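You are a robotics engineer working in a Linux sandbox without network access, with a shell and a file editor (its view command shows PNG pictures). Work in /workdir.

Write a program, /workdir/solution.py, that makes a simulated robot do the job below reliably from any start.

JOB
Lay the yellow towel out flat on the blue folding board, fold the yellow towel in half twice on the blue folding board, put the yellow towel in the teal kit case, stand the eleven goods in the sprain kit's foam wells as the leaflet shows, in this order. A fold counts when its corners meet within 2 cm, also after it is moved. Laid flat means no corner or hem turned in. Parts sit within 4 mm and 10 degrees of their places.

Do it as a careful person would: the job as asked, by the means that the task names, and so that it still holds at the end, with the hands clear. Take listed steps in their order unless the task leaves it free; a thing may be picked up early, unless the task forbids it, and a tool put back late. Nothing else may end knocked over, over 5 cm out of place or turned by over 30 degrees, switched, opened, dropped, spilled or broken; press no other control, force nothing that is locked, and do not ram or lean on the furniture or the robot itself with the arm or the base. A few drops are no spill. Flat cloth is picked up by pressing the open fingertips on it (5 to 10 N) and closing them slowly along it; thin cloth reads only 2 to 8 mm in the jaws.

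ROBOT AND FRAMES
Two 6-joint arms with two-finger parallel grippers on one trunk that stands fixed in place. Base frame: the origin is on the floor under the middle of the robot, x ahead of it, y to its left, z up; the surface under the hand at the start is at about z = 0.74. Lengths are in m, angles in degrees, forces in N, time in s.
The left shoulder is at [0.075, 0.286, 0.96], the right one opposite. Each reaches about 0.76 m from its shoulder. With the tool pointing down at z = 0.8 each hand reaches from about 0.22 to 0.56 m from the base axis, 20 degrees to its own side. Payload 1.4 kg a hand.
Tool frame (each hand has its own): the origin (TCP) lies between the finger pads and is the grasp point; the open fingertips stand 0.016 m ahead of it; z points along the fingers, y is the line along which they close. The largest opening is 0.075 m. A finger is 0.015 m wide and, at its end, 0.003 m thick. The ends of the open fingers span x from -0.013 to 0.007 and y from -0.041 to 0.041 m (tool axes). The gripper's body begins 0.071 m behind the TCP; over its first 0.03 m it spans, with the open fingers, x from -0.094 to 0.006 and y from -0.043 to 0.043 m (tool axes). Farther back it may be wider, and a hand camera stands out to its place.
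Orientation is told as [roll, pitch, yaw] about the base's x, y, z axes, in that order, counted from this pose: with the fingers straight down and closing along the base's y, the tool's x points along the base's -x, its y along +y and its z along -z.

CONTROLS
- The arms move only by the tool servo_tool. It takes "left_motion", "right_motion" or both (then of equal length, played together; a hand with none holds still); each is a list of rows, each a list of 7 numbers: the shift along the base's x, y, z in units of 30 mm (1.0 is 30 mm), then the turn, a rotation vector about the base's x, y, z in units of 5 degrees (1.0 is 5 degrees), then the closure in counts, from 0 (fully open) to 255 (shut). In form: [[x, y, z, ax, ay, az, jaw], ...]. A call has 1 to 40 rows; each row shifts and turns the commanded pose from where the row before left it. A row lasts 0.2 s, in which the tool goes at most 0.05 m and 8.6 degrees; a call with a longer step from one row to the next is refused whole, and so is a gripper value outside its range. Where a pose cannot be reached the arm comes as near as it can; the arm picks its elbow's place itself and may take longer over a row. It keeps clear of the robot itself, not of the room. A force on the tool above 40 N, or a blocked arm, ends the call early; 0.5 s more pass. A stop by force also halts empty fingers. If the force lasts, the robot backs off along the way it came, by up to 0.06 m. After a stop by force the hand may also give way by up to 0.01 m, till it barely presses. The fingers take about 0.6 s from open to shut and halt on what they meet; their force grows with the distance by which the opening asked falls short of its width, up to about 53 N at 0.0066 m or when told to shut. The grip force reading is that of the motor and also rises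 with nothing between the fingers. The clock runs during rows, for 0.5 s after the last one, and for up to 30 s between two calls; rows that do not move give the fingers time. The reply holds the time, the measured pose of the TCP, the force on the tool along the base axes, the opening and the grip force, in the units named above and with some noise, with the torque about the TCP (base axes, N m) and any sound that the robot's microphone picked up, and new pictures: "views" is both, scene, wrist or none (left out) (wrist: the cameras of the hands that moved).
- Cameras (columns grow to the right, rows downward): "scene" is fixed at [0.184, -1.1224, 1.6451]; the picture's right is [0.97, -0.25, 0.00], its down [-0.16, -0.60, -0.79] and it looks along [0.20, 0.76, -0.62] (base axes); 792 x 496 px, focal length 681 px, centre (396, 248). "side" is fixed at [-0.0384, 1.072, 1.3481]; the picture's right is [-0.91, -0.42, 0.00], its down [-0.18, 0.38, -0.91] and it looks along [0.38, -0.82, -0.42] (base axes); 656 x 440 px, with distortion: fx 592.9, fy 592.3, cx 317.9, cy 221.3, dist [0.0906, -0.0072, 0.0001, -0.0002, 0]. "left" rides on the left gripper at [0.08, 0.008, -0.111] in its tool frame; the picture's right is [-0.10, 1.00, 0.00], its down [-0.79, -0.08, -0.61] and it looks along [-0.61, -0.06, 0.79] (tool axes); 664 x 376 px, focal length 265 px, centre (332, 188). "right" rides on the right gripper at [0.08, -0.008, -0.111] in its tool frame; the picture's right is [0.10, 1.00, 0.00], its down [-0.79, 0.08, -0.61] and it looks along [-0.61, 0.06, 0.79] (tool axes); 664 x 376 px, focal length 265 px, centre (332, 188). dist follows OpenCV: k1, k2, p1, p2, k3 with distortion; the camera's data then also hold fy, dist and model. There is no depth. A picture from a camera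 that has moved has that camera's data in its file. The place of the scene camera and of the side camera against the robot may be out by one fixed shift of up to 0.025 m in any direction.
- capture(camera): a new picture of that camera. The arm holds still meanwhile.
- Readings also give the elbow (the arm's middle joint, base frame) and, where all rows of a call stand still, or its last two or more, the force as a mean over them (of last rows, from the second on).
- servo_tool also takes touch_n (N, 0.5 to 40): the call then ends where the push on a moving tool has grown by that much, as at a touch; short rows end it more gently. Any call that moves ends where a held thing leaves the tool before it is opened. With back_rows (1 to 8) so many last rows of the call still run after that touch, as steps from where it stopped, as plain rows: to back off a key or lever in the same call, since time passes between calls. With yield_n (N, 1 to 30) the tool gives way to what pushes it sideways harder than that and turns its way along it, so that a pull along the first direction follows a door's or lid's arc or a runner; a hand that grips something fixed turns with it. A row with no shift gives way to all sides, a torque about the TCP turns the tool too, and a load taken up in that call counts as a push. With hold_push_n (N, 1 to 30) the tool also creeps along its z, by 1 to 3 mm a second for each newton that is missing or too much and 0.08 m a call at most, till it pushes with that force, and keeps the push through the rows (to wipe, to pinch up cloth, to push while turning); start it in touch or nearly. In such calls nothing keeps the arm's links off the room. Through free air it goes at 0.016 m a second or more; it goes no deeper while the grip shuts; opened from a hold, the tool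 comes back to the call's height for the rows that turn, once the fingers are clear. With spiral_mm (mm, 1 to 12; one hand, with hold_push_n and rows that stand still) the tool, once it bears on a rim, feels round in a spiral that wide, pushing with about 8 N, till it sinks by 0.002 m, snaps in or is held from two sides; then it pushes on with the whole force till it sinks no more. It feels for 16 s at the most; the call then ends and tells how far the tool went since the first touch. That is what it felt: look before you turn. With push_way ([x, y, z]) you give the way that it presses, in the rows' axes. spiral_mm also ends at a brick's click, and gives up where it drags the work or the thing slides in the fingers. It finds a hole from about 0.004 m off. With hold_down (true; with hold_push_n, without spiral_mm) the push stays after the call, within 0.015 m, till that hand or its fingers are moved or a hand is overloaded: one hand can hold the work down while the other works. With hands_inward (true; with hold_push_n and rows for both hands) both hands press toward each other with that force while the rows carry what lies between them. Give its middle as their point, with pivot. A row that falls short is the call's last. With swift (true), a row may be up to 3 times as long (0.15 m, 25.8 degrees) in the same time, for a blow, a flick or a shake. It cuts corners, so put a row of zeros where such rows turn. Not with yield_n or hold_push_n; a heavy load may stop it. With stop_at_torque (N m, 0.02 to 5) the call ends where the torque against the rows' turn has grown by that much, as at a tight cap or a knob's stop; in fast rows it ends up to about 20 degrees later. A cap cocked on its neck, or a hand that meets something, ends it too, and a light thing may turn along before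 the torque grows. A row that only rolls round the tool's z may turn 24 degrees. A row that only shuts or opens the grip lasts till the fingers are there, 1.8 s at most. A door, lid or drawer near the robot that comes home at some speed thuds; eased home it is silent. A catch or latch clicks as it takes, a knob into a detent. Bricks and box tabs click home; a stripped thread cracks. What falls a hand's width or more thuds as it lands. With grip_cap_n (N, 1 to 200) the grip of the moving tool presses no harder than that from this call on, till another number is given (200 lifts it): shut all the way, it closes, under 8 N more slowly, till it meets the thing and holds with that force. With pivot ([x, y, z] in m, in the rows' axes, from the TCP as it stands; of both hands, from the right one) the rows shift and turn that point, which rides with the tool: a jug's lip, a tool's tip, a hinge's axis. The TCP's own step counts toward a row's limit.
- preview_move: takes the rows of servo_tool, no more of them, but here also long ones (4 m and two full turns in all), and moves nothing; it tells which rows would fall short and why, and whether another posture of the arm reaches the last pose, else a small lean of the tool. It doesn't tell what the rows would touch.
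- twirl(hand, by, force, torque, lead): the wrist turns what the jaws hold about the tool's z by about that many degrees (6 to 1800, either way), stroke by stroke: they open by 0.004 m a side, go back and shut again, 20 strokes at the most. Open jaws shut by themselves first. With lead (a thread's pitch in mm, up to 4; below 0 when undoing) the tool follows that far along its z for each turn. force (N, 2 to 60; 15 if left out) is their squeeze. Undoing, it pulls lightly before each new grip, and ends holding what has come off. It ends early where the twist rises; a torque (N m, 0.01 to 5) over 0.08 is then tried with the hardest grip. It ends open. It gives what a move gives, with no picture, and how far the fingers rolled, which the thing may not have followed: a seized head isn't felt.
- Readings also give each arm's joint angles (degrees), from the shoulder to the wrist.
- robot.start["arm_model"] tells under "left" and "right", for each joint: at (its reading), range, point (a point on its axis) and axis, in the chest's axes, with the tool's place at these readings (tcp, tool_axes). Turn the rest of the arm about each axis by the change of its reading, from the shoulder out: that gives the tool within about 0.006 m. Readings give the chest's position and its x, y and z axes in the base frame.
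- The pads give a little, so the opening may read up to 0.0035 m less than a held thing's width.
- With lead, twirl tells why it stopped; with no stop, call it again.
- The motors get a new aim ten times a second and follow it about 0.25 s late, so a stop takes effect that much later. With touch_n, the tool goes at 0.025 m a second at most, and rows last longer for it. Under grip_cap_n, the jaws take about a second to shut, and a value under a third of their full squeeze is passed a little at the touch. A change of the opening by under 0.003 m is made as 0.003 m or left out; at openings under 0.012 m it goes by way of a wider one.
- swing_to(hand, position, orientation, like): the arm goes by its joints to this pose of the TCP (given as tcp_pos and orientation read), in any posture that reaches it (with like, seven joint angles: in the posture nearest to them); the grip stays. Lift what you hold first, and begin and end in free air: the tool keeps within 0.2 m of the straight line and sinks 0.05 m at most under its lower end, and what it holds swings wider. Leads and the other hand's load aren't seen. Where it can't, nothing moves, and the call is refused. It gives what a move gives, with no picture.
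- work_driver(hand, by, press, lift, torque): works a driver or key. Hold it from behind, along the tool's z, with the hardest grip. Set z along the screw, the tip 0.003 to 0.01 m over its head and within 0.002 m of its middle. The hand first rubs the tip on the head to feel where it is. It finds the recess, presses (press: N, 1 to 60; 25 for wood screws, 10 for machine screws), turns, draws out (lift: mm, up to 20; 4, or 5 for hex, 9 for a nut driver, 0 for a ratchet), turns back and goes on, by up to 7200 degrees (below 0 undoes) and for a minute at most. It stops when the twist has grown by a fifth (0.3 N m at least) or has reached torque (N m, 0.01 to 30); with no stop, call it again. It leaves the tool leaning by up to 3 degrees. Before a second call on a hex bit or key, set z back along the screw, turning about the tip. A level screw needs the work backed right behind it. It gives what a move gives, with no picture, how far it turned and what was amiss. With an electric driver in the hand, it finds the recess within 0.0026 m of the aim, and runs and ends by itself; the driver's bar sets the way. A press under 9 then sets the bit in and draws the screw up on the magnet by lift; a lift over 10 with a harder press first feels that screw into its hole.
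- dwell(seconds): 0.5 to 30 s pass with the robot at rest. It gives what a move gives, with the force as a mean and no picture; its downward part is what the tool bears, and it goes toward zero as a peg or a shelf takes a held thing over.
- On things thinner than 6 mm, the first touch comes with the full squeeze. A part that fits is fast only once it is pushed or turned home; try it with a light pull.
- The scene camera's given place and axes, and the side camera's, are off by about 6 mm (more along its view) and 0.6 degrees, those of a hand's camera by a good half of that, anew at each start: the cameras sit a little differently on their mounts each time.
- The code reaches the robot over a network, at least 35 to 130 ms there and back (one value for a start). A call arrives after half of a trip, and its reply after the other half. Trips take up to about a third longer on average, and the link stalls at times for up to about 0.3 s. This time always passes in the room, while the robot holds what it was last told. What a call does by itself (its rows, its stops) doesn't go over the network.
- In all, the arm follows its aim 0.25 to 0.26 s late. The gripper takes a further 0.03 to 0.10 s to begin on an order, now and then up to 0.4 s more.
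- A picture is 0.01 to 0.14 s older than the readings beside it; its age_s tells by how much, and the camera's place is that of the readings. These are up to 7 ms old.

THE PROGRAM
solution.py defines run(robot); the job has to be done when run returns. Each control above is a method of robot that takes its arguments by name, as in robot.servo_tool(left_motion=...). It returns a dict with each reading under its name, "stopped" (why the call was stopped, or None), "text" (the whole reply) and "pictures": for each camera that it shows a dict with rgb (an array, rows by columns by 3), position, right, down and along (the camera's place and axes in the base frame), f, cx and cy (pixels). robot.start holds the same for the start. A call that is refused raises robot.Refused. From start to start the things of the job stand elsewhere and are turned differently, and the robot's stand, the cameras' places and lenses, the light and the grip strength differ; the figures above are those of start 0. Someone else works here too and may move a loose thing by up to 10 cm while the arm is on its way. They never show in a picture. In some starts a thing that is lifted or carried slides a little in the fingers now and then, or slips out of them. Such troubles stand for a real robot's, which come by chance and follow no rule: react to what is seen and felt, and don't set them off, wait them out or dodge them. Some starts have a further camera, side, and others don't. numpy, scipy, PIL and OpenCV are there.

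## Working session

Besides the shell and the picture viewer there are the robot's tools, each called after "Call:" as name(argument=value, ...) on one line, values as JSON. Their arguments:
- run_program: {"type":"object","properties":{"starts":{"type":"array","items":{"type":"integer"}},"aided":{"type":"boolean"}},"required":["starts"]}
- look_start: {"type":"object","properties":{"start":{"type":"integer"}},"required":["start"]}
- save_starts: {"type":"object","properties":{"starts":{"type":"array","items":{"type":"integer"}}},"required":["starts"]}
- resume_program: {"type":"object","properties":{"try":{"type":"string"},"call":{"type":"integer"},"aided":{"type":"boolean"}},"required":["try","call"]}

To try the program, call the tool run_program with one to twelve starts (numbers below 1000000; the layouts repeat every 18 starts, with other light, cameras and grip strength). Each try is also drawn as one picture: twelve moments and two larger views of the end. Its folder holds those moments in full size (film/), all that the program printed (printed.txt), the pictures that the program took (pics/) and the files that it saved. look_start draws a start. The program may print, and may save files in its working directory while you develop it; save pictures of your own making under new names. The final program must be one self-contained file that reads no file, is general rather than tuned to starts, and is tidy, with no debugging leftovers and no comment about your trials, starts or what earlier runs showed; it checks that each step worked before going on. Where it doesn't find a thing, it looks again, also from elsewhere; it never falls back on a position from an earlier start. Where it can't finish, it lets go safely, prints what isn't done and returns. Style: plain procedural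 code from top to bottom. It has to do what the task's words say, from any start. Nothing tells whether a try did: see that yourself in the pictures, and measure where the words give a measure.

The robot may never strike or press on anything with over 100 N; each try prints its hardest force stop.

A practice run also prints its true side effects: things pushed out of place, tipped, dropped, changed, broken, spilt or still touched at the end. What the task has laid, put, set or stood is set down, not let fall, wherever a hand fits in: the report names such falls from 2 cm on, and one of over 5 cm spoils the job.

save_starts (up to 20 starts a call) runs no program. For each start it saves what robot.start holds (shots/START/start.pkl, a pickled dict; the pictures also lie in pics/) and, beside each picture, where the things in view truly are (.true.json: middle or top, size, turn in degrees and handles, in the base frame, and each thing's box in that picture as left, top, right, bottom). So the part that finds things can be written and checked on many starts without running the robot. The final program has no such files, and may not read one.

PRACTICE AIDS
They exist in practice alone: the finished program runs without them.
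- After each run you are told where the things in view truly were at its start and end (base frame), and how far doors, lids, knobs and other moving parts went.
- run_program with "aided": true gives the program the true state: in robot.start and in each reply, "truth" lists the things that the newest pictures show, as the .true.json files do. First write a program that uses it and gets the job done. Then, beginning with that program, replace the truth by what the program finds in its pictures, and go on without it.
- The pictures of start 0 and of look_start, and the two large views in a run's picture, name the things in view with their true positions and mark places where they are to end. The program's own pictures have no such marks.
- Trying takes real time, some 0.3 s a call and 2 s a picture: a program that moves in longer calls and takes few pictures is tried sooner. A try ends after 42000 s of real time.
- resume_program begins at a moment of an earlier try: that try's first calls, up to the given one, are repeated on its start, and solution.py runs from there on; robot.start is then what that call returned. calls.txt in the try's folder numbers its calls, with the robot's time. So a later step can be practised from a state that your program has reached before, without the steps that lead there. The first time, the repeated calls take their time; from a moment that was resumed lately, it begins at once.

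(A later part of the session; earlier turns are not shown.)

```bash
cd /workdir && cat src/a_core.py src/b_sight.py
```

```text
"""Flatten and fold the towel, put it in the sprain kit's case, and stand the goods in their wells.

Lengths are in metres and angles in radians. A pose is a pair (position, rotation matrix) in the base frame.
"""
from functools import cache
from types import SimpleNamespace

import cv2
import numpy as np
from scipy import ndimage
from scipy.optimize import least_squares
from scipy.spatial.transform import Rotation

DEG = np.pi / 180
UP = np.array([0.0, 0.0, 1.0])
HANDS = ("left", "right")
SIDE = {"left": 1, "right": -1}
OTHER = {"left": "right", "right": "left"}

# The arms and their hands.
SHOULDER_UP = 0.0409
SHOULDER = np.array([0.02, 0.0, 0.0])
UPPER_ARM = np.array([0.0, 0.0, 0.264])
FOREARM = np.array([0.245, 0.0, 0.06])
WRIST = np.array([0.074, 0.0, 0.0])
HAND = np.array([0.1663, 0.0, -0.044])
STRAIGHT = -np.arctan2(FOREARM[0], FOREARM[2])
TOOL_AXES = np.array([[0.0, 0.0, 1.0], [0.0, 1.0, 0.0], [-1.0, 0.0, 0.0]])
POINTING_DOWN = np.diag([-1.0, 1.0, -1.0])
FINGERTIPS = np.array([0.004, 0.0, 0.016])
OPEN = 0.075
JOINT_FRICTION = np.array([0.3, 1.7, 1.05, 1.35, 1.05, 1.15]) * DEG
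STIFFNESS = np.array([80, 80, 80, 20, 20, 20])
BEAM_MIDDLE, BEAM_HALF = np.array([0.04, 0.0, 0.82]), np.array([0.122, 0.435, 0.034])
HOME = np.array([0, 15, 0, 72, 0, 0]) * DEG

# The table, the board and the case. The case's x runs from the towel's bay to the foam.
TABLE_Z = 0.74
BOARD_HALF, BOARD_Z = np.array([0.1883, 0.2083]), 0.746
CASE_HALF, RIM_Z, FOAM_Z, FLOOR_Z = np.array([0.168, 0.110]), 0.763, 0.7575, 0.744
BAY_MIDDLE, BAY_HALF = np.array([-0.0625, 0.0]), np.array([0.102, 0.106])
WELL_PLAY = 0.001

# Half the width (and half the depth, for the box) and the height of each kind of goods.
GOODS = {
    "bandage": (0.021, 0.050),
    "jar": (0.0195, 0.041),
    "can": (0.0175, 0.090),
    "roll": (0.021, 0.025),
    "box": (0.011, 0.055),
    "vial": (0.008, 0.052),
}
BOX_HALF = np.array([0.020, 0.011])

# The leaflet's plan, in its order: which kind goes where in the case.
WELLS = [
    ("bandage", (0.135, 0.0795)), ("bandage", (0.135, 0.0265)),
    ("jar", (0.135, -0.0787)), ("can", (0.135, -0.0265)),
    ("roll", (0.076, 0.0795)), ("roll", (0.076, 0.0265)),
    ("box", (0.076, -0.0177)),
    ("vial", (0.0911, -0.0568)), ("vial", (0.0911, -0.0878)),
    ("vial", (0.0611, -0.0568)), ("vial", (0.0611, -0.0878)),
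]

S = SimpleNamespace()


class Stuck(Exception):
    """A step cannot be finished."""


# ---------------------------------------------------------------------------------------------- geometry

def rotation(axis, angle):
    """Rotation matrices about the x, y or z axis."""
    i, j = (axis + 1) % 3, (axis + 2) % 3
    m = np.zeros(np.shape(angle) + (3, 3))
    m[..., axis, axis] = 1
    m[..., i, i] = m[..., j, j] = np.cos(angle)
    m[..., j, i] = np.sin(angle)
    m[..., i, j] = -m[..., j, i]
    return m


def rot_x(a):
    return rotation(0, a)


def rot_y(a):
    return rotation(1, a)


def rot_z(a):
    return rotation(2, a)


def turned(axes, v):
    return (axes @ np.asarray(v, float)[..., None])[..., 0]


def stack(*parts):
    return np.stack(np.broadcast_arrays(*parts), -1)


def combinations(*options):
    return [grid.ravel() for grid in np.meshgrid(*options, indexing="ij")]


def turn_of(vector):
    return cv2.Rodrigues(np.asarray(vector, float))[0]


def vector_of(turn):
    return Rotation.from_matrix(turn).as_rotvec()


def wrap(a, period=2 * np.pi):
    return (a + period / 2) % period - period / 2


def norm(v):
    return np.linalg.norm(v, axis=-1)


def unit(v):
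    return v / (norm(v)[..., None] + 1e-12)


def heading_of(v):
    return np.arctan2(v[..., 1], v[..., 0])


def direction(a):
    return np.stack([np.cos(a), np.sin(a)], -1)


def at_height(xy, z):
    xy = np.asarray(xy, float)[..., :2]
    return np.concatenate([xy, np.broadcast_to(z, xy.shape[:-1])[..., None]], -1)


def from_frame(frame, xy):
    """Points given in a level frame (x, y, yaw), in the base frame."""
    return np.asarray(xy)[..., :2] @ rot_z(frame[2])[:2, :2].T + frame[:2]


def to_frame(frame, xy):
    return (np.asarray(xy)[..., :2] - frame[:2]) @ rot_z(frame[2])[:2, :2]


def outside_box(xy, half):
    """Signed distance from a centred rectangle or box."""
    d = np.abs(xy) - half
    return norm(np.maximum(d, 0)) + np.minimum(d.max(-1), 0)


def attitude(heading, tilt):
    """Tool axes that close on a level line across `heading`, the fingers leaning that way by `tilt`."""
    return rot_z(heading) @ rot_y(-tilt) @ POINTING_DOWN


def blend(a, b, share):
    return a[0] + (b[0] - a[0]) * share, turn_of(vector_of(b[1] @ a[1].T) * share) @ a[1]


# -------------------------------------------------------------------------------------------- kinematics

def arm_points(hand, q):
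    """The elbow, the two wrist joints and the TCP, with the tool's axes, for one set of joint angles or many."""
    swing, pitches = rot_z(q[..., 0]), np.cumsum(q[..., 1:4], -1)
    upper, fore, wrist = (swing @ rot_y(pitches[..., i]) for i in range(3))
    tool = wrist @ rot_z(q[..., 4]) @ rot_x(q[..., 5])
    elbow = S.base[hand] + swing @ SHOULDER + upper @ UPPER_ARM
    joint = elbow + fore @ FOREARM
    centre = joint + wrist @ WRIST
    return elbow, joint, centre, centre + tool @ HAND, tool @ TOOL_AXES


def forward(hand, q):
    return arm_points(hand, q)[3:]


def inverse(hand, pose):
    """The joint angles for one pose or many; the elbow comes out straight where it is too far."""
    tool = pose[1] @ TOOL_AXES.T
    centre = pose[0] - S.base[hand] - tool @ HAND
    swing = heading_of(centre)
    m = rot_z(-swing) @ tool
    pitch, yaw = np.arctan2(-m[..., 2, 0], m[..., 0, 0]), np.arcsin(np.clip(m[..., 1, 0], -1, 1))
    roll = np.arctan2(-m[..., 1, 2], m[..., 1, 1])
    out = norm(centre[..., :2]) - SHOULDER[0] - WRIST[0] * np.cos(pitch)
    up = centre[..., 2] + WRIST[0] * np.sin(pitch)
    a, b = norm(UPPER_ARM), norm(FOREARM)
    bend = np.arccos(np.clip((out ** 2 + up ** 2 - a ** 2 - b ** 2) / (2 * a * b), -1, 1))
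    shoulder = np.arctan2(out, up) - np.arctan2(b * np.sin(bend), a + b * np.cos(bend))
    elbow = bend + STRAIGHT
    return stack(swing, shoulder, elbow, pitch - shoulder - elbow, yaw, roll)


def jacobian(hand, q):
    places = forward(hand, q + np.vstack([np.zeros(6), 1e-6 * np.eye(6)]))[0]
    return (places[1:] - places[0]).T / 1e-6


def joints_for(hand, pose):
    """The motor angles that put the real tool at a pose."""
    part = S.x[PART[hand]]
    q = inverse(hand, (pose[0] - part[SHIFT], pose[1]))
    return q - joint_errors(part, q, S.play[hand]) - S.slack[hand]


def room_of(hand, q):
    """How far the joints stay from their ends and the elbow from being stretched."""
    low, high = S.limits[hand]
    return np.minimum(np.minimum(q - low, high - q).min(-1), 0.5 * (q[..., 2] - STRAIGHT - 20 * DEG))


def tool_pose(hand):
    return real_pose(hand, S.x[PART[hand]], S.q[hand], S.play[hand], S.slack[hand])


def bearing(hand, xy):
    return heading_of(np.asarray(xy)[..., :2] - S.base[hand][:2])


def opening(hand):
    return S.reply[hand + "_gripper_width"]


def read_pose(reply, hand):
    turn = Rotation.from_euler("xyz", reply[hand + "_orientation"], degrees=True).as_matrix()
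    return np.array(reply[hand + "_tcp_pos"]), turn @ POINTING_DOWN


def take_readings(reply):
    S.reply = reply
    S.q = {hand: inverse(hand, read_pose(reply, hand)) for hand in HANDS}


def set_up(robot):
    S.__dict__.clear()
    S.robot, S.base, S.limits, S.play, S.jaw, S.aim, S.friction, S.doubt = robot, {}, {}, {}, {}, {}, {}, {}
    for hand in HANDS:
        model = robot.start["arm_model"][hand]
        S.base[hand] = np.round(robot.start["chest position"], 3) + model["point"][0] + SHOULDER_UP * UP
        ends = (np.delete(model["range"], 2, 0).T - [0, 0, 90, 0, 90, 0]) * DEG
        S.limits[hand] = np.sort(ends * [-SIDE[hand], 1, 1, 1, SIDE[hand], -SIDE[hand]], 0)
        S.play[hand], S.jaw[hand], S.aim[hand] = np.zeros(6), OPEN, read_pose(robot.start, hand)
        S.friction[hand] = JOINT_FRICTION.copy()
        S.doubt[hand] = np.eye(2) * (0.2 * JOINT_FRICTION[:, None, None]) ** 2
    take_readings(robot.start)


# ---------------------------------------------------------------------------------------------- pictures

def sample(image, uv):
    """Bilinear values of an image at pixel positions."""
    flat = (uv.reshape(-1, 2) - 0.5).clip(-9, 9999).astype(np.float32)
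    count = len(flat)
    grid = np.resize(flat, (count // 512 + 1, 512, 2)) if count else np.zeros((1, 1, 2), np.float32)
    values = cv2.remap(image.astype(np.float32, copy=False), grid, None, cv2.INTER_LINEAR,
                       borderMode=cv2.BORDER_REPLICATE)
    return values.reshape(-1, *image.shape[2:])[:count].reshape(uv.shape[:-1] + image.shape[2:])


def project(view, points):
    local = (points - view.pose[0]) @ view.pose[1]
    return view.centre + view.f * local[..., :2] / np.maximum(local[..., 2:], 1e-3)


def rays(view, uv):
    return at_height((uv - view.centre) / view.f, 1.0) @ view.pose[1].T


def on_level(view, uv, z):
    """Where the rays through these pixels meet a height."""
    ray = rays(view, uv)
    return view.pose[0] + ray * ((z - view.pose[0][2]) / np.minimum(ray[..., 2], -1e-3))[..., None]


def in_sight(view, uv):
    """Which pixel positions lie in the picture and are not hidden by the camera's own hand."""
    inside = (uv > 1).all(-1) & (uv < 2 * view.centre - 1).all(-1)
    return inside & (sample(view.hidden, uv) == 0)


def pixels_of(mask):
    return np.argwhere(mask)[:, ::-1] + 0.5


def grow(mask, pixels):
    disc = cv2.getStructuringElement(cv2.MORPH_ELLIPSE, (2 * abs(pixels) + 1,) * 2)
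    return (cv2.dilate if pixels > 0 else cv2.erode)(mask.astype(np.uint8), disc) > 0


def table_colour(view):
    """The colour of the bare table top in a picture."""
    uv = np.mgrid[2:2 * view.centre[0]:4, 2:2 * view.centre[1]:4].reshape(2, -1).T
    xy = on_level(view, uv, TABLE_Z)[:, :2]
    rgb = sample(view.rgb, uv[outside_box(xy - [0.5, 0], [0.3, 0.6]) < 0]) + 2
    rgb = rgb[(np.abs(np.log(rgb / rgb[:, 1:2]) - [0, 0, -0.1]) < [0.16, 1, 0.2]).all(1)]
    if len(rgb) < 50:
        return None
    return np.median(rgb[rgb[:, 1] >= np.percentile(rgb[:, 1], 75)], 0)


def hand_outline(hand, width):
    """The part of a wrist picture that the hand hides at an opening."""
    camera = SimpleNamespace(pose=camera_mount(hand, S.x), f=S.lens[hand][0], centre=S.lens[hand][1])
    mask = np.zeros((2 * camera.centre[::-1]).astype(int), np.uint8)
    parts = [(FINGER + [0, width / 2, 0]) * [1, side, 1] for side in (1, -1)] + [PALM]
    for part in parts:
        for first in range(0, len(part) - 4, 4):
            cv2.fillConvexPoly(mask, cv2.convexHull(project(camera, part[first:first + 8]).astype(np.int32)), 1)
    return grow(mask, 4 if hand in S.fingers_seen else 12).astype(np.float32)


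def paint(view):
    """Sort a view's pixels by their colours."""
    red, green, blue = np.moveaxis(view.shade, 2, 0)
    view.warm, view.cool, view.light = np.log(red / green), np.log(blue / green), green
    warm, cool = view.warm, view.cool
    view.blue = (cool > 0.27) & (warm > -0.33) & (warm < 0) & (green > 0.15) & (green < 0.7)
    view.teal = (warm < -0.3) & (cool > 0.04) & (cool < 0.3) & (green > 0.2)
    view.yellow = (cool < -0.25) & (warm > -0.06) & (warm < 0.2) & (green > 0.1)
    view.bare = (np.abs(warm - 0.02) < 0.13) & (cool > -0.25) & (cool < 0.09) & (green > 0.33)
    view.pale = (np.abs(warm) < 0.12) & (np.abs(cool) < 0.16) & (green > 0.55)
    view.foamy, view.likeness = np.minimum(1.3 * red - 0.3 * green, 0.5), {}


def make_view(camera, picture):
    """A picture with its camera's pose and its colours taken against the table's."""
    view = SimpleNamespace(camera=camera, f=picture["f"], centre=np.array([picture["cx"], picture["cy"]]))
    view.rgb = picture["rgb"].astype(np.float32)
    if camera in HANDS:
        place, axes = given_pose(picture)
        axes = axes @ S.mount[camera][1].T
        view.q, view.play = inverse(camera, (place - axes @ S.mount[camera][0], axes)), S.play[camera].copy()
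        view.hidden = hand_outline(camera, opening(camera))
    else:
        view.hidden = np.zeros(view.rgb.shape[:2], np.float32)
    view.slack = np.zeros(SLACK.size)
    view.pose = camera_pose(view, S.x, view.slack)
    table = table_colour(view)
    if camera not in S.white:
        S.white[camera] = table if table is not None else np.array([190.0, 190.0, 170.0])
    white = S.white[camera]
    exposure = np.clip(table[1] / white[1], 0.7, 1.4) if table is not None else 1.0
    view.shade = (cv2.GaussianBlur(view.rgb, (0, 0), 0.7) + 2) / (white * exposure).astype(np.float32)
    paint(view)
    if camera in HANDS and camera not in S.fingers_seen and opening(camera) > 0.07:
        see_fingers(view)
        view.pose = camera_pose(view, S.x, view.slack)
    return view


def level_grid(middle, half, step):
    """Points of a level grid; rows run along x and columns along y."""
    x, y = (np.arange(-h, h + step / 2, step) for h in np.broadcast_to(half, 2))
    return np.stack(np.meshgrid(x, y, indexing="ij"), -1) + np.asarray(middle)[:2]


# ------------------------------------------------------------------------------------------- calibration
# One Kalman filter holds the places of the board and the case, each arm's joint errors and camera mount,
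# and the scene camera's error. Every picture of the board's or the case's edges refines it.

BOARD, CASE = slice(0, 3), slice(3, 6)
PART = {"left": slice(6, 28), "right": slice(28, 50), "scene": slice(50, 56)}
OFFSET, BACKLASH, DROOP, SHIFT = slice(0, 6), slice(6, 12), 12, slice(13, 16)
MOUNT_TURN, MOUNT_SHIFT = slice(16, 19), slice(19, 22)
ARM_MEAN = np.r_[np.zeros(6), np.array([-0.05, -0.05, 0, -0.2, -0.15, -0.25, 0.6]) * DEG, np.zeros(9)]
ARM_SPREAD = np.r_[np.array([0.7, 0.7, 0.7, 3.5, 2.5, 4, 0.1, 0.1, 0.15, 0.2, 0.2, 0.2, 0.5]) * DEG,
                   [0.005] * 3, [0.45 * DEG] * 3, [0.004] * 3]
SCENE_SPREAD = np.r_[[0.7 * DEG] * 3, [0.016] * 3]
SLACK = np.r_[np.array([0.1, 0.12, 0.15, 0.25, 0.25, 0.25]) * DEG, [0.0007] * 3]
FINGER = np.array([[x, y, z] for z, low, thick in ((0.016, -0.006, 0.003), (-0.013, -0.026, 0.011),
                                                   (-0.04, -0.07, 0.026), (-0.062, -0.094, 0.028))
                   for x, y in ((0.007, 0), (0.005, thick), (low, 0), (low, 0.003))])
PALM = np.array([[x, y, z] for z, y0 in ((-0.057, 0.036), (-0.072, 0.046), (-0.1, 0.046))
                 for x in (0.006, -0.094) for y in (-y0, y0)])
FINGER_EDGES = np.array([[(-0.023, 0.0002, -0.008), (-0.010, 0.0002, 0.010)],
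                         [(0.0058, 0.0008, 0.0156), (0.0058, 0.0022, 0.0156)],
                         [(0.006, 0.0036, 0.013), (0.006, 0.0068, -0.006)]])


def joint_errors(part, q, play):
    droop = part[DROOP] * np.cos(q[..., 1:4].sum(-1, keepdims=True)) * np.eye(6)[3]
    return part[OFFSET] + part[BACKLASH] * play + droop
< truncated lines 389-418 >
...long = np.linspace(-extent, extent, count)[:, None]
    normals = np.array([[1, 0], [-1, 0], [0, 1], [0, -1]])
    points = [middle + (normal + along * normal[::-1]) * half for normal in normals]
    return np.vstack(points), np.repeat(normals, count, 0)


def well_edges(kind, middle):
    if kind == "box":
        return rectangle_edges(middle, BOX_HALF + WELL_PLAY, 5, 0.7)
    count = 14 if kind == "vial" else 24
    normals = direction(np.arange(count) * 2 * np.pi / count)
    return middle + normals * (GOODS[kind][0] + WELL_PLAY), normals


def picture_normals(view, points, normals):
    """Pixel positions of points on level edges, and the edges' outward normals in the picture."""
    uv = project(view, points)
    along = unit(project(view, points + 0.001 * np.cross(UP, normals)) - uv)
    across = np.stack([along[:, 1], -along[:, 0]], 1)
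    return uv, across * np.sign(((project(view, points + 0.001 * normals) - uv) * across).sum(1))[:, None]


def edge_facing(view, points, normals):
    """Above zero where a level edge's normal points away from the camera."""
    sight = points - view.pose[0]
    return (sight[:, :2] * normals[:, :2]).sum(1) / np.abs(sight[:, 2])


def find_rise(profiles, steps):
    """Place and size of the steepest rise in each profile."""
    slope = profiles[:, 2:] - profiles[:, :-2]
    best, rows = slope[:, 1:-1].argmax(1) + 1, np.arange(len(slope))
    before, peak, after = slope[rows, best - 1], slope[rows, best], slope[rows, best + 1]
    shift = np.clip((before - after) / (2 * (before - 2 * peak + after) - 1e-9), -1, 1)
    return steps[best + 1] + shift * (steps[1] - steps[0]), peak


def outline_matches(view, frame, x, reach):
    """Pixels where the board's or the case's colour meets the table, each with the nearest model point."""
    half, top, colour = (BOARD_HALF, BOARD_Z, view.blue) if frame is BOARD else (CASE_HALF, RIM_Z, view.teal)
    table = grow(grow(view.bare, -2), 2)
    patches = ndimage.label(~table & (view.hidden == 0))[0]
    within = project(view, at_height(from_frame(x[frame], level_grid((0, 0), 0.8 * half, 0.02)), top))
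    within = within[in_sight(view, within) & (sample(colour, within) > 0.5)].astype(int)
    counts = np.bincount(patches[within[:, 1], within[:, 0]], minlength=patches.max() + 1)
    colour = colour & (counts > 0.15 * len(within))[patches]
    border = grow(grow(colour, -1) if frame is BOARD else colour, 3) & ~table & grow(table, 1)
    uv = pixels_of(border & (view.hidden == 0))
    local = to_frame(x[frame], on_level(view, uv, top))
    keep = np.flatnonzero(np.abs(outside_box(local, half)) < reach)
    keep = keep[::len(keep) // 120 + 1]
    uv, local = uv[keep], local[keep]
    side = np.eye(2)[(np.abs(local) - half).argmax(1)]
    normals = side * np.sign(local)
    local = local * (1 - side) + normals * half
    normals = at_height(normals, 0.0) @ rot_z(x[frame][2]).T
    points = at_height(from_frame(x[frame], local), top)
    points[edge_facing(view, points, normals) < 0, 2] = TABLE_Z + 0.001
    return at_height(local, points[:, 2]), uv, picture_normals(view, points, normals)[1], len(uv)


def rim_matches(view, frame, x, reach):
    """The sharp edges near the board's outline, or near the far side of the case's rim."""
    half, top = (BOARD_HALF, BOARD_Z) if frame is BOARD else (CASE_HALF, RIM_Z)
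    local, normals = rectangle_edges(0, half, *((30, 0.96) if frame is BOARD else (16, 0.85)))
    normals = at_height(normals, 0.0) @ rot_z(x[frame][2]).T
    points = at_height(from_frame(x[frame], local), top)
    near = edge_facing(view, points, normals) < 0.03
    points[near, 2] = TABLE_Z + 0.001
    uv, across = picture_normals(view, points, normals)
    steps = np.arange(-reach - 1.5, reach + 1.6, 0.5)
    lines = uv[:, None] + steps[:, None] * across[:, None]
    usable = in_sight(view, lines).all(1) & (sample(view.covered, uv) == 0) & ~(near & (frame is CASE))
    usable &= (sample(view.yellow, lines).max(1) == 0) & (sample(view.pale, lines[:, -1]) > 0.5)
    usable &= sample(view.pale, lines[:, 0]) < 0.5
    offset, size = find_rise(sample(view.shade[..., 0], lines), steps)
    good = usable & (size > 0.05) & (np.abs(offset) < reach)
    return at_height(local, points[:, 2])[good], (uv + across * offset[:, None])[good], across[good], usable.sum()


def well_matches(view, frame, x, reach, slide=0):
    """The edges of the empty wells, after sliding their pattern by up to `slide` pixels to its best fit."""
    parts = [well_edges(*WELLS[i]) for i in range(len(WELLS)) if i not in S.filled or len(S.filled) == len(WELLS)]
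    local, normals = (np.vstack(p) for p in zip(*parts))
    points = at_height(from_frame(x[frame], local), FOAM_Z)
    uv, across = picture_normals(view, points, at_height(normals, 0.0) @ rot_z(x[frame][2]).T)
    clear = sample(view.covered, uv) == 0
    if slide:
        spots = uv[clear] + level_grid((0, 0), slide, 1.5).reshape(-1, 1, 2)
        rise = sample(view.foamy, spots + 2.5 * across[clear]) - sample(view.foamy, spots - 2.5 * across[clear])
        votes = (np.clip(rise, -0.1, 0.1) * in_sight(view, spots)).sum(1)
        uv = uv + level_grid((0, 0), slide, 1.5).reshape(-1, 2)[votes.argmax()]
    steps = np.arange(-reach - 1.5, reach + 1.6, 0.5)
    lines = uv[:, None] + steps[:, None] * across[:, None]
    profiles = sample(view.foamy, lines)
    usable = clear & in_sight(view, lines).all(1) & (sample(view.yellow, lines).max(1) == 0)
    offset, size = find_rise(profiles, steps)
    good = usable & (size > 0.02) & (np.abs(offset) < reach)
    return at_height(local, FOAM_Z)[good], (uv + across * offset[:, None])[good], across[good], usable.sum()


def silhouette(view, good):
    """The pixels that a good covers, or would cover if nothing stood before it."""
    points = good.foot + outline_points(good.kind) @ good.axes.T
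    mask = np.zeros(view.rgb.shape[:2], np.uint8)
    if ((points - view.pose[0]) @ view.pose[1][:, 2]).min() > 0.01:
        cv2.fillConvexPoly(mask, cv2.convexHull((16 * project(view, points) - 8).astype(np.int32)), 1, shift=4)
    return mask > 0


def edge_rows(view, frame, x, matches):
    """Pixel misfits of matched edge points, with their slopes by the thing's place and the camera's motion."""
    local, uv, across, _ = matches
    points = at_height(from_frame(x[frame], local), local[:, 2])
    seen = project(view, points)
    depth = (points - view.pose[0]) @ view.pose[1][:, 2]
    slope = np.c_[across * view.f, -(across * (seen - view.centre)).sum(1)] @ view.pose[1].T / depth[:, None]
    by_place = np.c_[slope[:, :2], np.cross(points - at_height(x[frame], 0.0), slope)[:, 2]]
    by_camera = -np.c_[np.cross(points - view.pose[0], slope), slope]
    return ((seen - uv) * across).sum(1), by_place, by_camera


def camera_slopes(view, z):
    """How the camera turns and shifts with each entry of the state and the slack."""
    size = len(S.x)
    slopes = np.zeros((6, len(z)))
    for i in [*range(size)[PART[view.camera]], *range(size, len(z))]:
        nudged = z + 1e-5 * (np.arange(len(z)) == i)
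        place, axes = camera_pose(view, nudged[:size], nudged[size:])
        turn = axes @ view.pose[1].T
        slopes[:, i] = np.r_[turn[2, 1], turn[0, 2], turn[1, 0], place - view.pose[0]] / 1e-5
    return slopes


def fit_view(view, stages, case_spread, looseness):
    """Fit the state to a picture; gives the new state, its information and the share of edges that agree."""
    size = len(S.x)
    spread = S.cov.copy()
    spread[CASE, CASE] += np.diag(np.square([case_spread, case_spread, 5 * case_spread]))
    prior = np.diag(np.r_[np.zeros(size), (SLACK * looseness) ** -2.0])
    prior[:size, :size] = np.linalg.inv(spread)
    start = np.r_[S.x, np.zeros(SLACK.size)]
    z = start.copy()
    view.pose = camera_pose(view, z[:size], z[size:])
    for noise, searches in stages:
        matches = [(frame, search(view, frame, z, *limits)) for search, frame, *limits in searches]
        slopes = camera_slopes(view, z)
        for _ in range(3):
            information, pull, agree = prior.copy(), prior @ (start - z), []
            for frame, found in matches:
                misfit, by_place, by_camera = edge_rows(view, frame, z, found)
                rows = by_camera @ slopes
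                rows[:, frame] = by_place
                weight = 1 / (1 + (misfit / noise) ** 2) / (2.5 * noise) ** 2
                information += rows.T * weight @ rows
                pull -= rows.T @ (weight * misfit)
                agree.append(((np.abs(misfit) < 0.8).sum(), found[3]))
            z = z + np.linalg.solve(information, pull)
            view.pose = camera_pose(view, z[:size], z[size:])
    return z, information, np.array(agree), (z - start) @ prior @ (z - start)


def outline_stage(reach, noise):
    return noise, [(outline_matches, frame, reach) for frame in (BOARD, CASE)]


def edge_stage(reach, noise, slide=0):
    return noise, [(rim_matches, BOARD, reach), (rim_matches, CASE, reach), (well_matches, CASE, reach, slide)]


FINE_FIT = [edge_stage(4, 1.5, 9), edge_stage(3, 1), edge_stage(2.5, 0.5), edge_stage(2, 0.4)]
NEAR_FIT = [outline_stage(0.03, 6), outline_stage(0.015, 2), edge_stage(4, 2, 15)] + FINE_FIT
WIDE_FIT = [outline_stage(0.09, 25), outline_stage(0.06, 12), outline_stage(0.04, 6)] + NEAR_FIT


def locate(view):
    """Refine the view's pose and the calibration by the edges in it; tells whether they agreed."""
    size = len(S.x)
    view.located = view.case_seen = False
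    view.covered = grow(sum((silhouette(view, good) for good in S.goods), view.hidden) > 0, 5).astype(np.float32)
    tries = [(FINE_FIT, 0.0002, 1)] * (view.camera in S.known)
    tries += [(WIDE_FIT, 0.0002, 1), (NEAR_FIT, 0.003, 1), (WIDE_FIT, 0.03, 1), (WIDE_FIT, 0.0002, 12)]
    for stages, case_spread, looseness in tries:
        z, information, agree, surprise = fit_view(view, stages, case_spread, looseness)
        if agree[:, 0].sum() >= 25 and (agree[:, 0] >= 0.65 * agree[:, 1] - 8).all() and surprise < 45:
            S.x, S.cov = z[:size], np.linalg.inv(information)[:size, :size]
            view.slack, view.located, view.case_seen = z[size:], True, agree[1:, 0].sum() >= 30
            S.known.add(view.camera)
            break
    view.pose = camera_pose(view, S.x, view.slack)
    return view.located


def finger_pixels(view, x):
    """Points on the fingertips' outlines in a wrist picture, with their outward normals."""
    camera = SimpleNamespace(pose=camera_mount(view.camera, x), f=view.f, centre=view.centre)
    points, normals = [], []
    for side in (1, -1):
        for a, b in project(camera, (FINGER_EDGES + [0, opening(view.camera) / 2, 0]) * [1, side, 1]):
            points.append(np.linspace(a, b, 6))
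            normals.append(np.tile(side * unit(b - a)[::-1] * [1, -1], (6, 1)))
    return np.vstack(points), np.vstack(normals)


def see_fingers(view):
    """Refine a hand camera's mount by where the empty fingers show in its picture."""
    bright = np.log(np.minimum(view.shade.max(2), 0.5))
    uv, across = finger_pixels(view, S.x)
    slides = level_grid((0, 0), 15, 1.0).reshape(-1, 1, 2)
    rise = sample(bright, uv + slides + 2 * across) - sample(bright, uv + slides - 2 * across)
    steps = np.arange(-5, 5.1, 0.5)
    uv = uv + slides[np.clip(rise, -0.3, 0.3).sum(1).argmax()]
    offset, size = find_rise(sample(view.shade.max(2), uv[:, None] + steps[:, None] * across[:, None]), steps)
    seen, good = uv + across * offset[:, None], (size > 0.015) & (np.abs(offset) < 3.5)
    slopes = [finger_pixels(view, S.x + 1e-5 * nudge)[0] for nudge in np.eye(len(S.x))[PART[view.camera]][-6:]]
    uv = finger_pixels(view, S.x)[0]
    rows = np.zeros((len(uv), len(S.x)))
    rows[:, PART[view.camera]][:, -6:] = ((np.array(slopes) - uv) * across).sum(2).T / 1e-5
    misfit, weight = ((seen - uv) * across).sum(1), good / 1.2 ** 2
    for _ in range(4):
        cov = np.linalg.inv(np.linalg.inv(S.cov) + rows.T * weight @ rows)
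        change = cov @ rows.T @ (weight * misfit)
        left = misfit - rows @ change
        weight = good / (1 + (left / 0.5) ** 2) / 1.2 ** 2
    if ((np.abs(left) < 0.8) & good).reshape(6, 6).mean(1).min() > 0.6:
        S.x, S.cov = S.x + change, cov
        S.fingers_seen.add(view.camera)
        view.hidden = hand_outline(view.camera, opening(view.camera))


def rough_place(views, half, top, colour, yaws):
    """Slide the outline of the board or the case over the colours seen on the table."""
    step = 0.01
    grid = level_grid((0.5, 0), (0.6, 0.9), step)
    own, bare, dark = np.zeros((3,) + grid.shape[:2], np.float32)
    for view in views:
        uv = project(view, at_height(grid, top))
        own += sample(getattr(view, colour), uv) * in_sight(view, uv)
        bare += sample(view.pale, uv) * in_sight(view, uv)
        dark += sample((view.light < 0.5) & ~view.blue & ~view.teal & ~view.yellow, uv) * in_sight(view, uv)
        bare += sample(view.blue & (colour != "blue"), uv) * in_sight(view, uv)
    best = (-np.inf,)
    for yaw in yaws:
        local = to_frame(np.array([0, 0, yaw]), level_grid((0, 0), 0.32, step))
        distance = outside_box(local, half)
        inside, around = distance < 0, (distance >= 0) & (distance < 0.04)
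        foam = inside & (local[..., 0] > BAY_MIDDLE[0] + BAY_HALF[0]) & (colour == "teal")
        score = cv2.filter2D(own, -1, (inside - 0.7 * foam - around).astype(np.float32))
        score += cv2.filter2D(bare, -1, (0.3 * around - inside).astype(np.float32))
        score += cv2.filter2D(dark, -1, 0.4 * foam.astype(np.float32))
        cell = np.unravel_index(score.argmax(), score.shape)
        best = max(best, (score[cell], *grid[cell], yaw))
    if best[0] < 100:
        raise Stuck("the board or the case is not to be seen")
    return np.array(best[1:])


def begin_calibration(pictures):
    S.mount, S.lens, S.white, S.known, S.fingers_seen, S.filled = {}, {}, {}, set(), set(), set()
    S.slack, S.goods = {hand: np.zeros(6) for hand in HANDS}, []
    for camera in PART:
        picture = pictures[camera]
        place, axes = given_pose(picture)
        tcp, tool = read_pose(S.reply, camera) if camera in HANDS else (np.zeros(3), np.eye(3))
        S.mount[camera] = tool.T @ (place - tcp), tool.T @ axes
        S.lens[camera] = picture["f"], np.array([picture["cx"], picture["cy"]])
    S.x = np.r_[np.zeros(6), ARM_MEAN, ARM_MEAN, np.zeros(6)]
    root = np.diag(np.r_[[0.05, 0.05, 0.15] * 2, ARM_SPREAD, ARM_SPREAD, SCENE_SPREAD])
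    for hand in HANDS:
        root[PART[hand], PART[hand]][SHIFT, OFFSET] = -jacobian(hand, HOME) * ARM_SPREAD[OFFSET]
    S.cov = root @ root.T
    views = [make_view(camera, pictures[camera]) for camera in ("scene", "left", "right")]
    S.x[BOARD] = rough_place(views, BOARD_HALF, BOARD_Z, "blue", np.arange(-40, 41, 5) * DEG)
    S.x[CASE] = rough_place(views, CASE_HALF, FOAM_Z, "teal", np.arange(-180, 180, 5) * DEG)
    for view in views:
        locate(view)
    return views
```

```bash
cd /workdir && cat src/c_move.py
```

```text
# ------------------------------------------------------------------------------------------------ motion
# The joints stick, so each one is aimed ahead of its goal by its friction. A small filter for each joint
# keeps track of that friction and of where the motors are aimed.

def jaw_count(width):
    return float(np.clip(255 * (1 - width / OPEN), 0, 255))


def rows_for(hand, path, widths, push):
    """Rows that lead the motors along a path of joint angles, and how far each joint last turns one way."""
    q, friction, rows, run = S.q[hand], S.friction[hand], [], np.zeros(6)
    give = push @ jacobian(hand, q) / STIFFNESS
    play = np.clip((inverse(hand, S.aim[hand]) - q) / friction, -1, 1)
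    beyond = inverse(hand, S.aim[hand]) - q - play * friction
    for goal, width in zip(path, widths):
        play = np.clip(play + (goal - q) / (0.06 * DEG), -1, 1)
        run = np.where(run * (goal - q) >= 0, run, 0) + goal - q
        beyond = np.where(goal == q, beyond, give)
        q, last, S.aim[hand] = goal, S.aim[hand], forward(hand, goal + friction * play + beyond)
        turn = vector_of(S.aim[hand][1] @ last[1].T)
        rows.append([*(S.aim[hand][0] - last[0]) / 0.03, *turn / (5 * DEG), jaw_count(width)])
    return np.array(rows), run


def learn_friction(hand, run, travel):
    aim, ways = inverse(hand, S.aim[hand]), np.sign(run)
    for j in np.flatnonzero(np.abs(run) > 0.3 * DEG):
        change = min(travel[j] / (15 * DEG), 1) + 0.05
        doubt = S.doubt[hand][j] + np.diag([1, 0.2]) * change * (0.2 * JOINT_FRICTION[j]) ** 2
        slope = np.array([1, ways[j]])
        gain = doubt @ slope / (slope @ doubt @ slope + (0.04 * DEG + 0.07 * JOINT_FRICTION[j]) ** 2)
        surprise = aim[j] - S.q[hand][j] - ways[j] * S.friction[hand][j]
        change = np.clip(gain[1] * surprise, -0.15 * JOINT_FRICTION[j], 0.15 * JOINT_FRICTION[j])
        S.friction[hand][j] = np.clip(S.friction[hand][j] + change, 0.5 * JOINT_FRICTION[j], 1.5 * JOINT_FRICTION[j])
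        S.doubt[hand][j] = doubt - np.outer(gain, slope @ doubt)
        aim[j] -= gain[0] * surprise
    S.aim[hand] = forward(hand, aim)


def split_rows(rows):
    """The same motion, with every row that is too long for one step cut into parts."""
    sizes = np.max([np.maximum(norm(r[:, :3]) / 1.6, norm(r[:, 3:6]) / 1.65) for r in rows.values()], 0)
    parts = np.maximum(np.ceil(sizes), 1).astype(int)
    return {hand: np.repeat(r / np.c_[np.tile(parts[:, None], 6), np.ones(len(r))], parts, 0)
            for hand, r in rows.items()}


def send(rows, **options):
    """Play rows for one hand or both; tells whether they ran to their end."""
    rows = split_rows(rows)
    for first in range(0, len(next(iter(rows.values()))), 40):
        motions = {hand + "_motion": r[first:first + 40].tolist() for hand, r in rows.items()}
        take_readings(S.robot.servo_tool(**motions, **options))
        if S.reply["stopped"] or "out of reach" in S.reply["text"]:
            return False
    return True


def follow(paths, widths=None, free=True, pushes=None, **options):
    """Move one hand or both along paths of joint angles, with the openings and pushes that go with them."""
    rows, runs, before = {}, {}, S.q
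    for hand, path in paths.items():
        width = np.broadcast_to((widths or {}).get(hand, S.jaw[hand]), len(path))
        rows[hand], runs[hand] = rows_for(hand, path, width, pushes[hand] if pushes else np.zeros(3))
        S.jaw[hand] = width[-1]
    done = send(rows, **options)
    for hand, run in runs.items():
        S.play[hand] = np.where(np.abs(run) > 0.3 * DEG, np.sign(run), S.play[hand])
        if not done:
            S.aim[hand] = forward(hand, S.q[hand])
        if not done or "hold_push_n" in options:
            S.doubt[hand][:, 0, 0] += (2 * DEG) ** 2
        elif free and not pushes:
            learn_friction(hand, run, np.abs(S.q[hand] - before[hand]))
    return done


def shares_of(length, stride, ease):
    """How far along a way each row ends; the last rows get shorter when easing out."""
    last = [step for step in (0.002, 0.006, 0.015) if ease and step < stride]
    while sum(last) >= length and last:
        last.pop()
    count = int(np.ceil((length - sum(last)) / stride + 1e-9))
    return np.cumsum([(length - sum(last)) / count + 1e-9] * count + last[::-1]) / (length + 1e-9 * count)


def way_between(hand, a, b):
    """The length of a move, in which turns of the tool and of the joints count as well."""
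    turns = np.abs(joints_for(hand, b) - joints_for(hand, a)) * [0.3, 0.4, 0.35, 0.3, 0.3, 0.3]
    return max(norm(b[0] - a[0]), 0.3 * norm(vector_of(b[1] @ a[1].T)), turns.max())


def paths_through(plans, stride):
    """Joint paths for one hand or both in straight lines through their poses, `stride` at most in each row."""
    now = {hand: tool_pose(hand) for hand in plans}
    paths = {hand: [] for hand in plans}
    legs = list(zip(*plans.values()))
    for poses, leg_stride in zip(legs, np.broadcast_to(stride, len(legs))):
        length = max(way_between(hand, now[hand], pose) for hand, pose in zip(plans, poses))
        for hand, pose in zip(plans, poses):
            shares = shares_of(length, leg_stride, poses is legs[-1])
            paths[hand] += [joints_for(hand, blend(now[hand], pose, share)) for share in shares]
            now[hand] = pose
    return paths


def glide(plans, stride=0.03, widths=None, **options):
    return follow(paths_through(plans, stride), widths, **options)


def settle(poses, within):
    """Aim again for as long as the hands stand too far beside their poses."""
    for _ in range(3):
        off = {hand: [pose] for hand, pose in poses.items() if norm((pose[0] - tool_pose(hand)[0])[:2]) > within}
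        if not off or not glide(off, 0.01):
            break


def swing(poses, widths=None):
    """Move one hand or both through free air, each joint evenly."""
    length = max(way_between(hand, tool_pose(hand), pose) for hand, pose in poses.items())
    shares = shares_of(length, 0.04, True)[:, None]
    return follow({hand: S.q[hand] + (joints_for(hand, pose) - S.q[hand]) * shares
                   for hand, pose in poses.items()}, widths)


def work_jaws(widths, **options):
    """Change the openings row by row while the hands stay where they are."""
    return follow({hand: [S.q[hand]] * len(widths[hand]) for hand in widths}, widths, **options)


def bear_down(hands, force):
    """Aim the motors so that the hands press straight down on what they touch, without sliding."""
    rows = {}
    for hand in hands:
        give = -force * jacobian(hand, S.q[hand])[2] / STIFFNESS + S.friction[hand] * np.eye(6)[1]
        last, S.aim[hand] = S.aim[hand], forward(hand, S.q[hand] + give)
        step = np.r_[(S.aim[hand][0] - last[0]) / 0.03, vector_of(S.aim[hand][1] @ last[1].T) / (5 * DEG)]
        rows[hand] = np.tile(np.r_[step / 3, jaw_count(S.jaw[hand])], (3, 1))
    send(rows)


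def shifted(pose, shift):
    return pose[0] + shift, pose[1]


def look(camera):
    picture = S.robot.capture(camera=camera)["pictures"][camera]
    if camera in HANDS:
        tcp, axes = read_pose(S.reply, camera)
        place, turn = S.mount[camera]
        S.mount[camera] = place + np.clip(axes.T @ (picture["position"] - tcp) - place, -7e-4, 7e-4) / 5, turn
    view = make_view(camera, picture)
    locate(view)
    if camera in HANDS:
        S.slack[camera] = view.slack[:6]
    return view


# ---------------------------------------------------------------------------------------- choosing poses

def strain_of(hand, q):
    """A cost for postures near the joints' ends or with a stretched elbow."""
    room = room_of(hand, q)
    return np.where(room > 1.5 * DEG, np.maximum(1 - room / (14 * DEG), 0) ** 2, np.inf)


def leaning(heading, toward, tilt, roll=0.0):
    """Tool axes that close across `heading`, rolled about it, with the fingers leaning toward another heading."""
    return rot_z(toward) @ rot_y(-tilt) @ rot_z(heading - toward) @ rot_x(roll) @ POINTING_DOWN


def hand_corners(hand, width):
    """Points that bound a hand and its camera, in the tool's axes, without the fingertips."""
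    finger = np.vstack([(FINGER[:8] + FINGER[4:12]) / 2, FINGER[4:]]) + [0, width / 2, 0]
    camera = S.mount[hand][0] + stack(*combinations(*[(-0.012, 0.012)] * 3))
    return np.vstack([finger, finger * [1, -1, 1], PALM, camera])


def furniture_gap(points):
    """The free distance from points down to the board or the case's rim, and ahead to the leaflet."""
    over_case = outside_box(to_frame(S.x[CASE], points), CASE_HALF) < 0.008
    ahead = S.x[BOARD][0] + BOARD_HALF[0] + 0.02 + 0.35 * (points[..., 2] - TABLE_Z) - points[..., 0]
    return np.minimum(points[..., 2] - np.where(over_case, RIM_Z, BOARD_Z), ahead).min(-1)


def easiest(hand, tip, axes, cost, width, other=None):
    """The easiest of these tool axes for having the fingertips at a point; gives the pose and its cost."""
    places = np.broadcast_to(tip - axes @ FINGERTIPS, axes.shape[:-1])
    q = joints_for(hand, (places, axes))
    cost = cost + 2 * strain_of(hand, q)
    best = np.argsort(cost)[:600]
    corners = places[best, None] + hand_corners(hand, width) @ axes[best].transpose(0, 2, 1)
    if other is not None:
        gap = arm_gap(hand, q[best], other)
        cost[best] += np.where(gap > -0.04, np.minimum(gap / 0.03, 0) ** 2, np.inf)
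    cost[best[(furniture_gap(corners) < 0.003) | (body_gap(hand, q[best]) < 0)]] = np.inf
    best = best[cost[best].argmin()]
    return (places[best], axes[best]), cost[best]


def pose_for_tip(hand, tip, heading, roll=0.0, tilt=10 * DEG):
    """The easiest pose with the fingertips at a point, closing about across a heading, and its cost."""
    turns, leans, tilts = combinations(np.arange(-90, 91, 10) * DEG, np.array([-25, 0, 25]) * DEG,
                                       np.arange(-45, 88, 3) * DEG)
    axes = leaning(heading + turns, bearing(hand, tip) + leans, tilts, roll)
    return easiest(hand, tip, axes, turns ** 2 + 0.3 * leans ** 2 + 0.7 * (tilts - tilt) ** 2, 0.03)


def tip_of(hand):
    tcp, axes = tool_pose(hand)
    return tcp + axes @ FINGERTIPS


def heading_now(hand):
    return heading_of(tool_pose(hand)[1][:, 1]) - np.pi / 2


def roll_now(hand):
    return np.arcsin(tool_pose(hand)[1][2, 1])


def sight_error(camera, points):
    """About how far off points on the table come out when seen from a camera's place."""
    sight = camera - points
    steep = np.maximum(sight[..., 2] / norm(sight), 0.05)
    return np.hypot(0.0045 * norm(sight), 0.004 * np.sqrt(1 - steep ** 2)) / steep


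def viewpoint(hand, points, lowest, tried=()):
    """A pose from which a hand's camera sees as many of the points as it can, closely and steeply."""
    middle = (points.min(0) + points.max(0)) / 2
    turns, tilts, distances, columns, rows = combinations(
        np.arange(-90, 91, 22.5) * DEG, np.arange(-24, 66, 8) * DEG, np.geomspace(0.17, 0.6, 9),
        [-0.6, 0, 0.6], [-0.45, -0.2])
    axes = attitude(bearing(hand, middle) + turns, tilts)
    place, turn = camera_mount(hand, S.x)
    cameras = middle - turned(axes @ turn, unit(stack(columns, rows, 1))) * distances[:, None]
    places = cameras - axes @ place
    q = joints_for(hand, (places, axes))
    fit = np.isfinite(strain_of(hand, q)) & (np.minimum(places[:, 2], cameras[:, 2] - 0.02) > lowest)
    fit &= (body_gap(hand, q) > 0.02) & (arm_gap(hand, q, S.q[OTHER[hand]]) > 0)
    fit &= np.all([norm(places - place) > 0.04 for place in tried], 0)
    if not fit.any():
        raise Stuck("there is no place to look from")
    axes, places, cameras, q = axes[fit], places[fit], cameras[fit, None], q[fit]
    local = (points - cameras) @ axes @ turn
    uv = S.lens[hand][1] + S.lens[hand][0] * local[..., :2] / np.maximum(local[..., 2:], 1e-3)
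    hidden = grow(hand_outline(hand, OPEN), 6).astype(np.float32)
    seen = in_sight(SimpleNamespace(centre=S.lens[hand][1], hidden=hidden), uv) & (uv[..., 1] > 10)
    errors = np.where(seen, np.minimum(sight_error(cameras, points), 0.009), 0.012).mean(1)
    best = (errors / 0.002 + strain_of(hand, q) + 0.15 * np.abs(q - S.q[hand]).max(1)).argmin()
    return places[best], axes[best]


def arm_balls(hand, q):
    """The centres of balls that roughly cover an arm: its forearm, its wrist, its hand and its camera."""
    elbow, joint, centre, tcp, axes = arm_points(hand, q + S.x[PART[hand]][OFFSET])
    links = [elbow + (joint - elbow) * share for share in (0, 0.25, 0.5, 0.75, 1)] + [centre]
    parts = [(-0.044, 0, -0.115), (-0.044, 0, -0.06), (-0.01, 0, -0.015), S.mount[hand][0]]
    return np.stack(links + [tcp + axes @ part for part in parts], -2)


def arm_gap(hand, q, other_q):
    """How much closer an arm in these postures may come to the other arm with room to spare."""
    radii = np.array([0.12, 0.12, 0.11, 0.1, 0.1, 0.1, 0.085, 0.085, 0.085, 0.045])
    apart = norm(arm_balls(hand, q)[..., None, :] - arm_balls(OTHER[hand], other_q))
    return (apart - radii - radii[:, None]).min((-1, -2))


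def body_gap(hand, q):
    """How much closer a hand in these postures may come to the robot's beam, post and shoulder."""
    centres, radii = arm_balls(hand, q)[..., 5:, :], np.array([0.06, 0.055, 0.068, 0.057, 0.033])
    shoulder = centres - S.base[hand]
    shoulder[..., 2] = np.maximum(shoulder[..., 2] - 0.05, 0)
    gaps = [outside_box(centres - BEAM_MIDDLE, BEAM_HALF), norm(centres[..., :2]) - 0.05, norm(shoulder) - 0.05]
    return (np.min(gaps, 0) - radii).min(-1)


def rest_pose(hand):
    heading = 40 * DEG * SIDE[hand]
    return at_height(S.base[hand][:2] + 0.27 * direction(heading), 1.02), attitude(heading, 10 * DEG)


def travel(hand, pose, width=None):
    """Go to a pose through free air, first rising if the hand is low; tells whether it got there."""
    if tool_pose(hand)[0][2] < BOARD_Z + 0.08:
        glide({hand: [shifted(tool_pose(hand), (BOARD_Z + 0.11 - tool_pose(hand)[0][2]) * UP)]})
    return swing({hand: pose}, None if width is None else {hand: width})


def park(hand):
    """Take a hand out of the way, moving the other one first if that hinders it."""
    if norm(tool_pose(hand)[0] - rest_pose(hand)[0]) > 0.03 and not travel(hand, rest_pose(hand), OPEN):
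        for each in (OTHER[hand], hand):
            travel(each, rest_pose(each), OPEN)


def look_at(hand, points, lowest, tried):
    """A picture of some points from a place that has not been tried yet."""
    pose = viewpoint(hand, points, lowest, tried)
    tried.append(pose[0])
    travel(hand, pose, OPEN)
    return look(hand)


def patch(middle, half):
    return level_grid(middle, half, np.min(half) / 3).reshape(-1, 2)


def find_case(hand):
    """Make sure of the case's place with a hand's camera."""
    tried = []
    for _ in range(4):
        view = look_at(hand, at_height(from_frame(S.x[CASE], patch((0, 0), CASE_HALF + 0.02)), RIM_Z), 0.9, tried)
        if not view.case_seen:
            views = [view, look("scene")]
            S.x[CASE] = rough_place(views, CASE_HALF, FOAM_Z, "teal", S.x[CASE][2] + np.arange(-60, 61, 5) * DEG)
            S.cov[CASE, CASE] += np.diag([0.02, 0.02, 0.1]) ** 2
            locate(view)
        if view.case_seen:
            return view
    raise Stuck("the case is not to be found")
```

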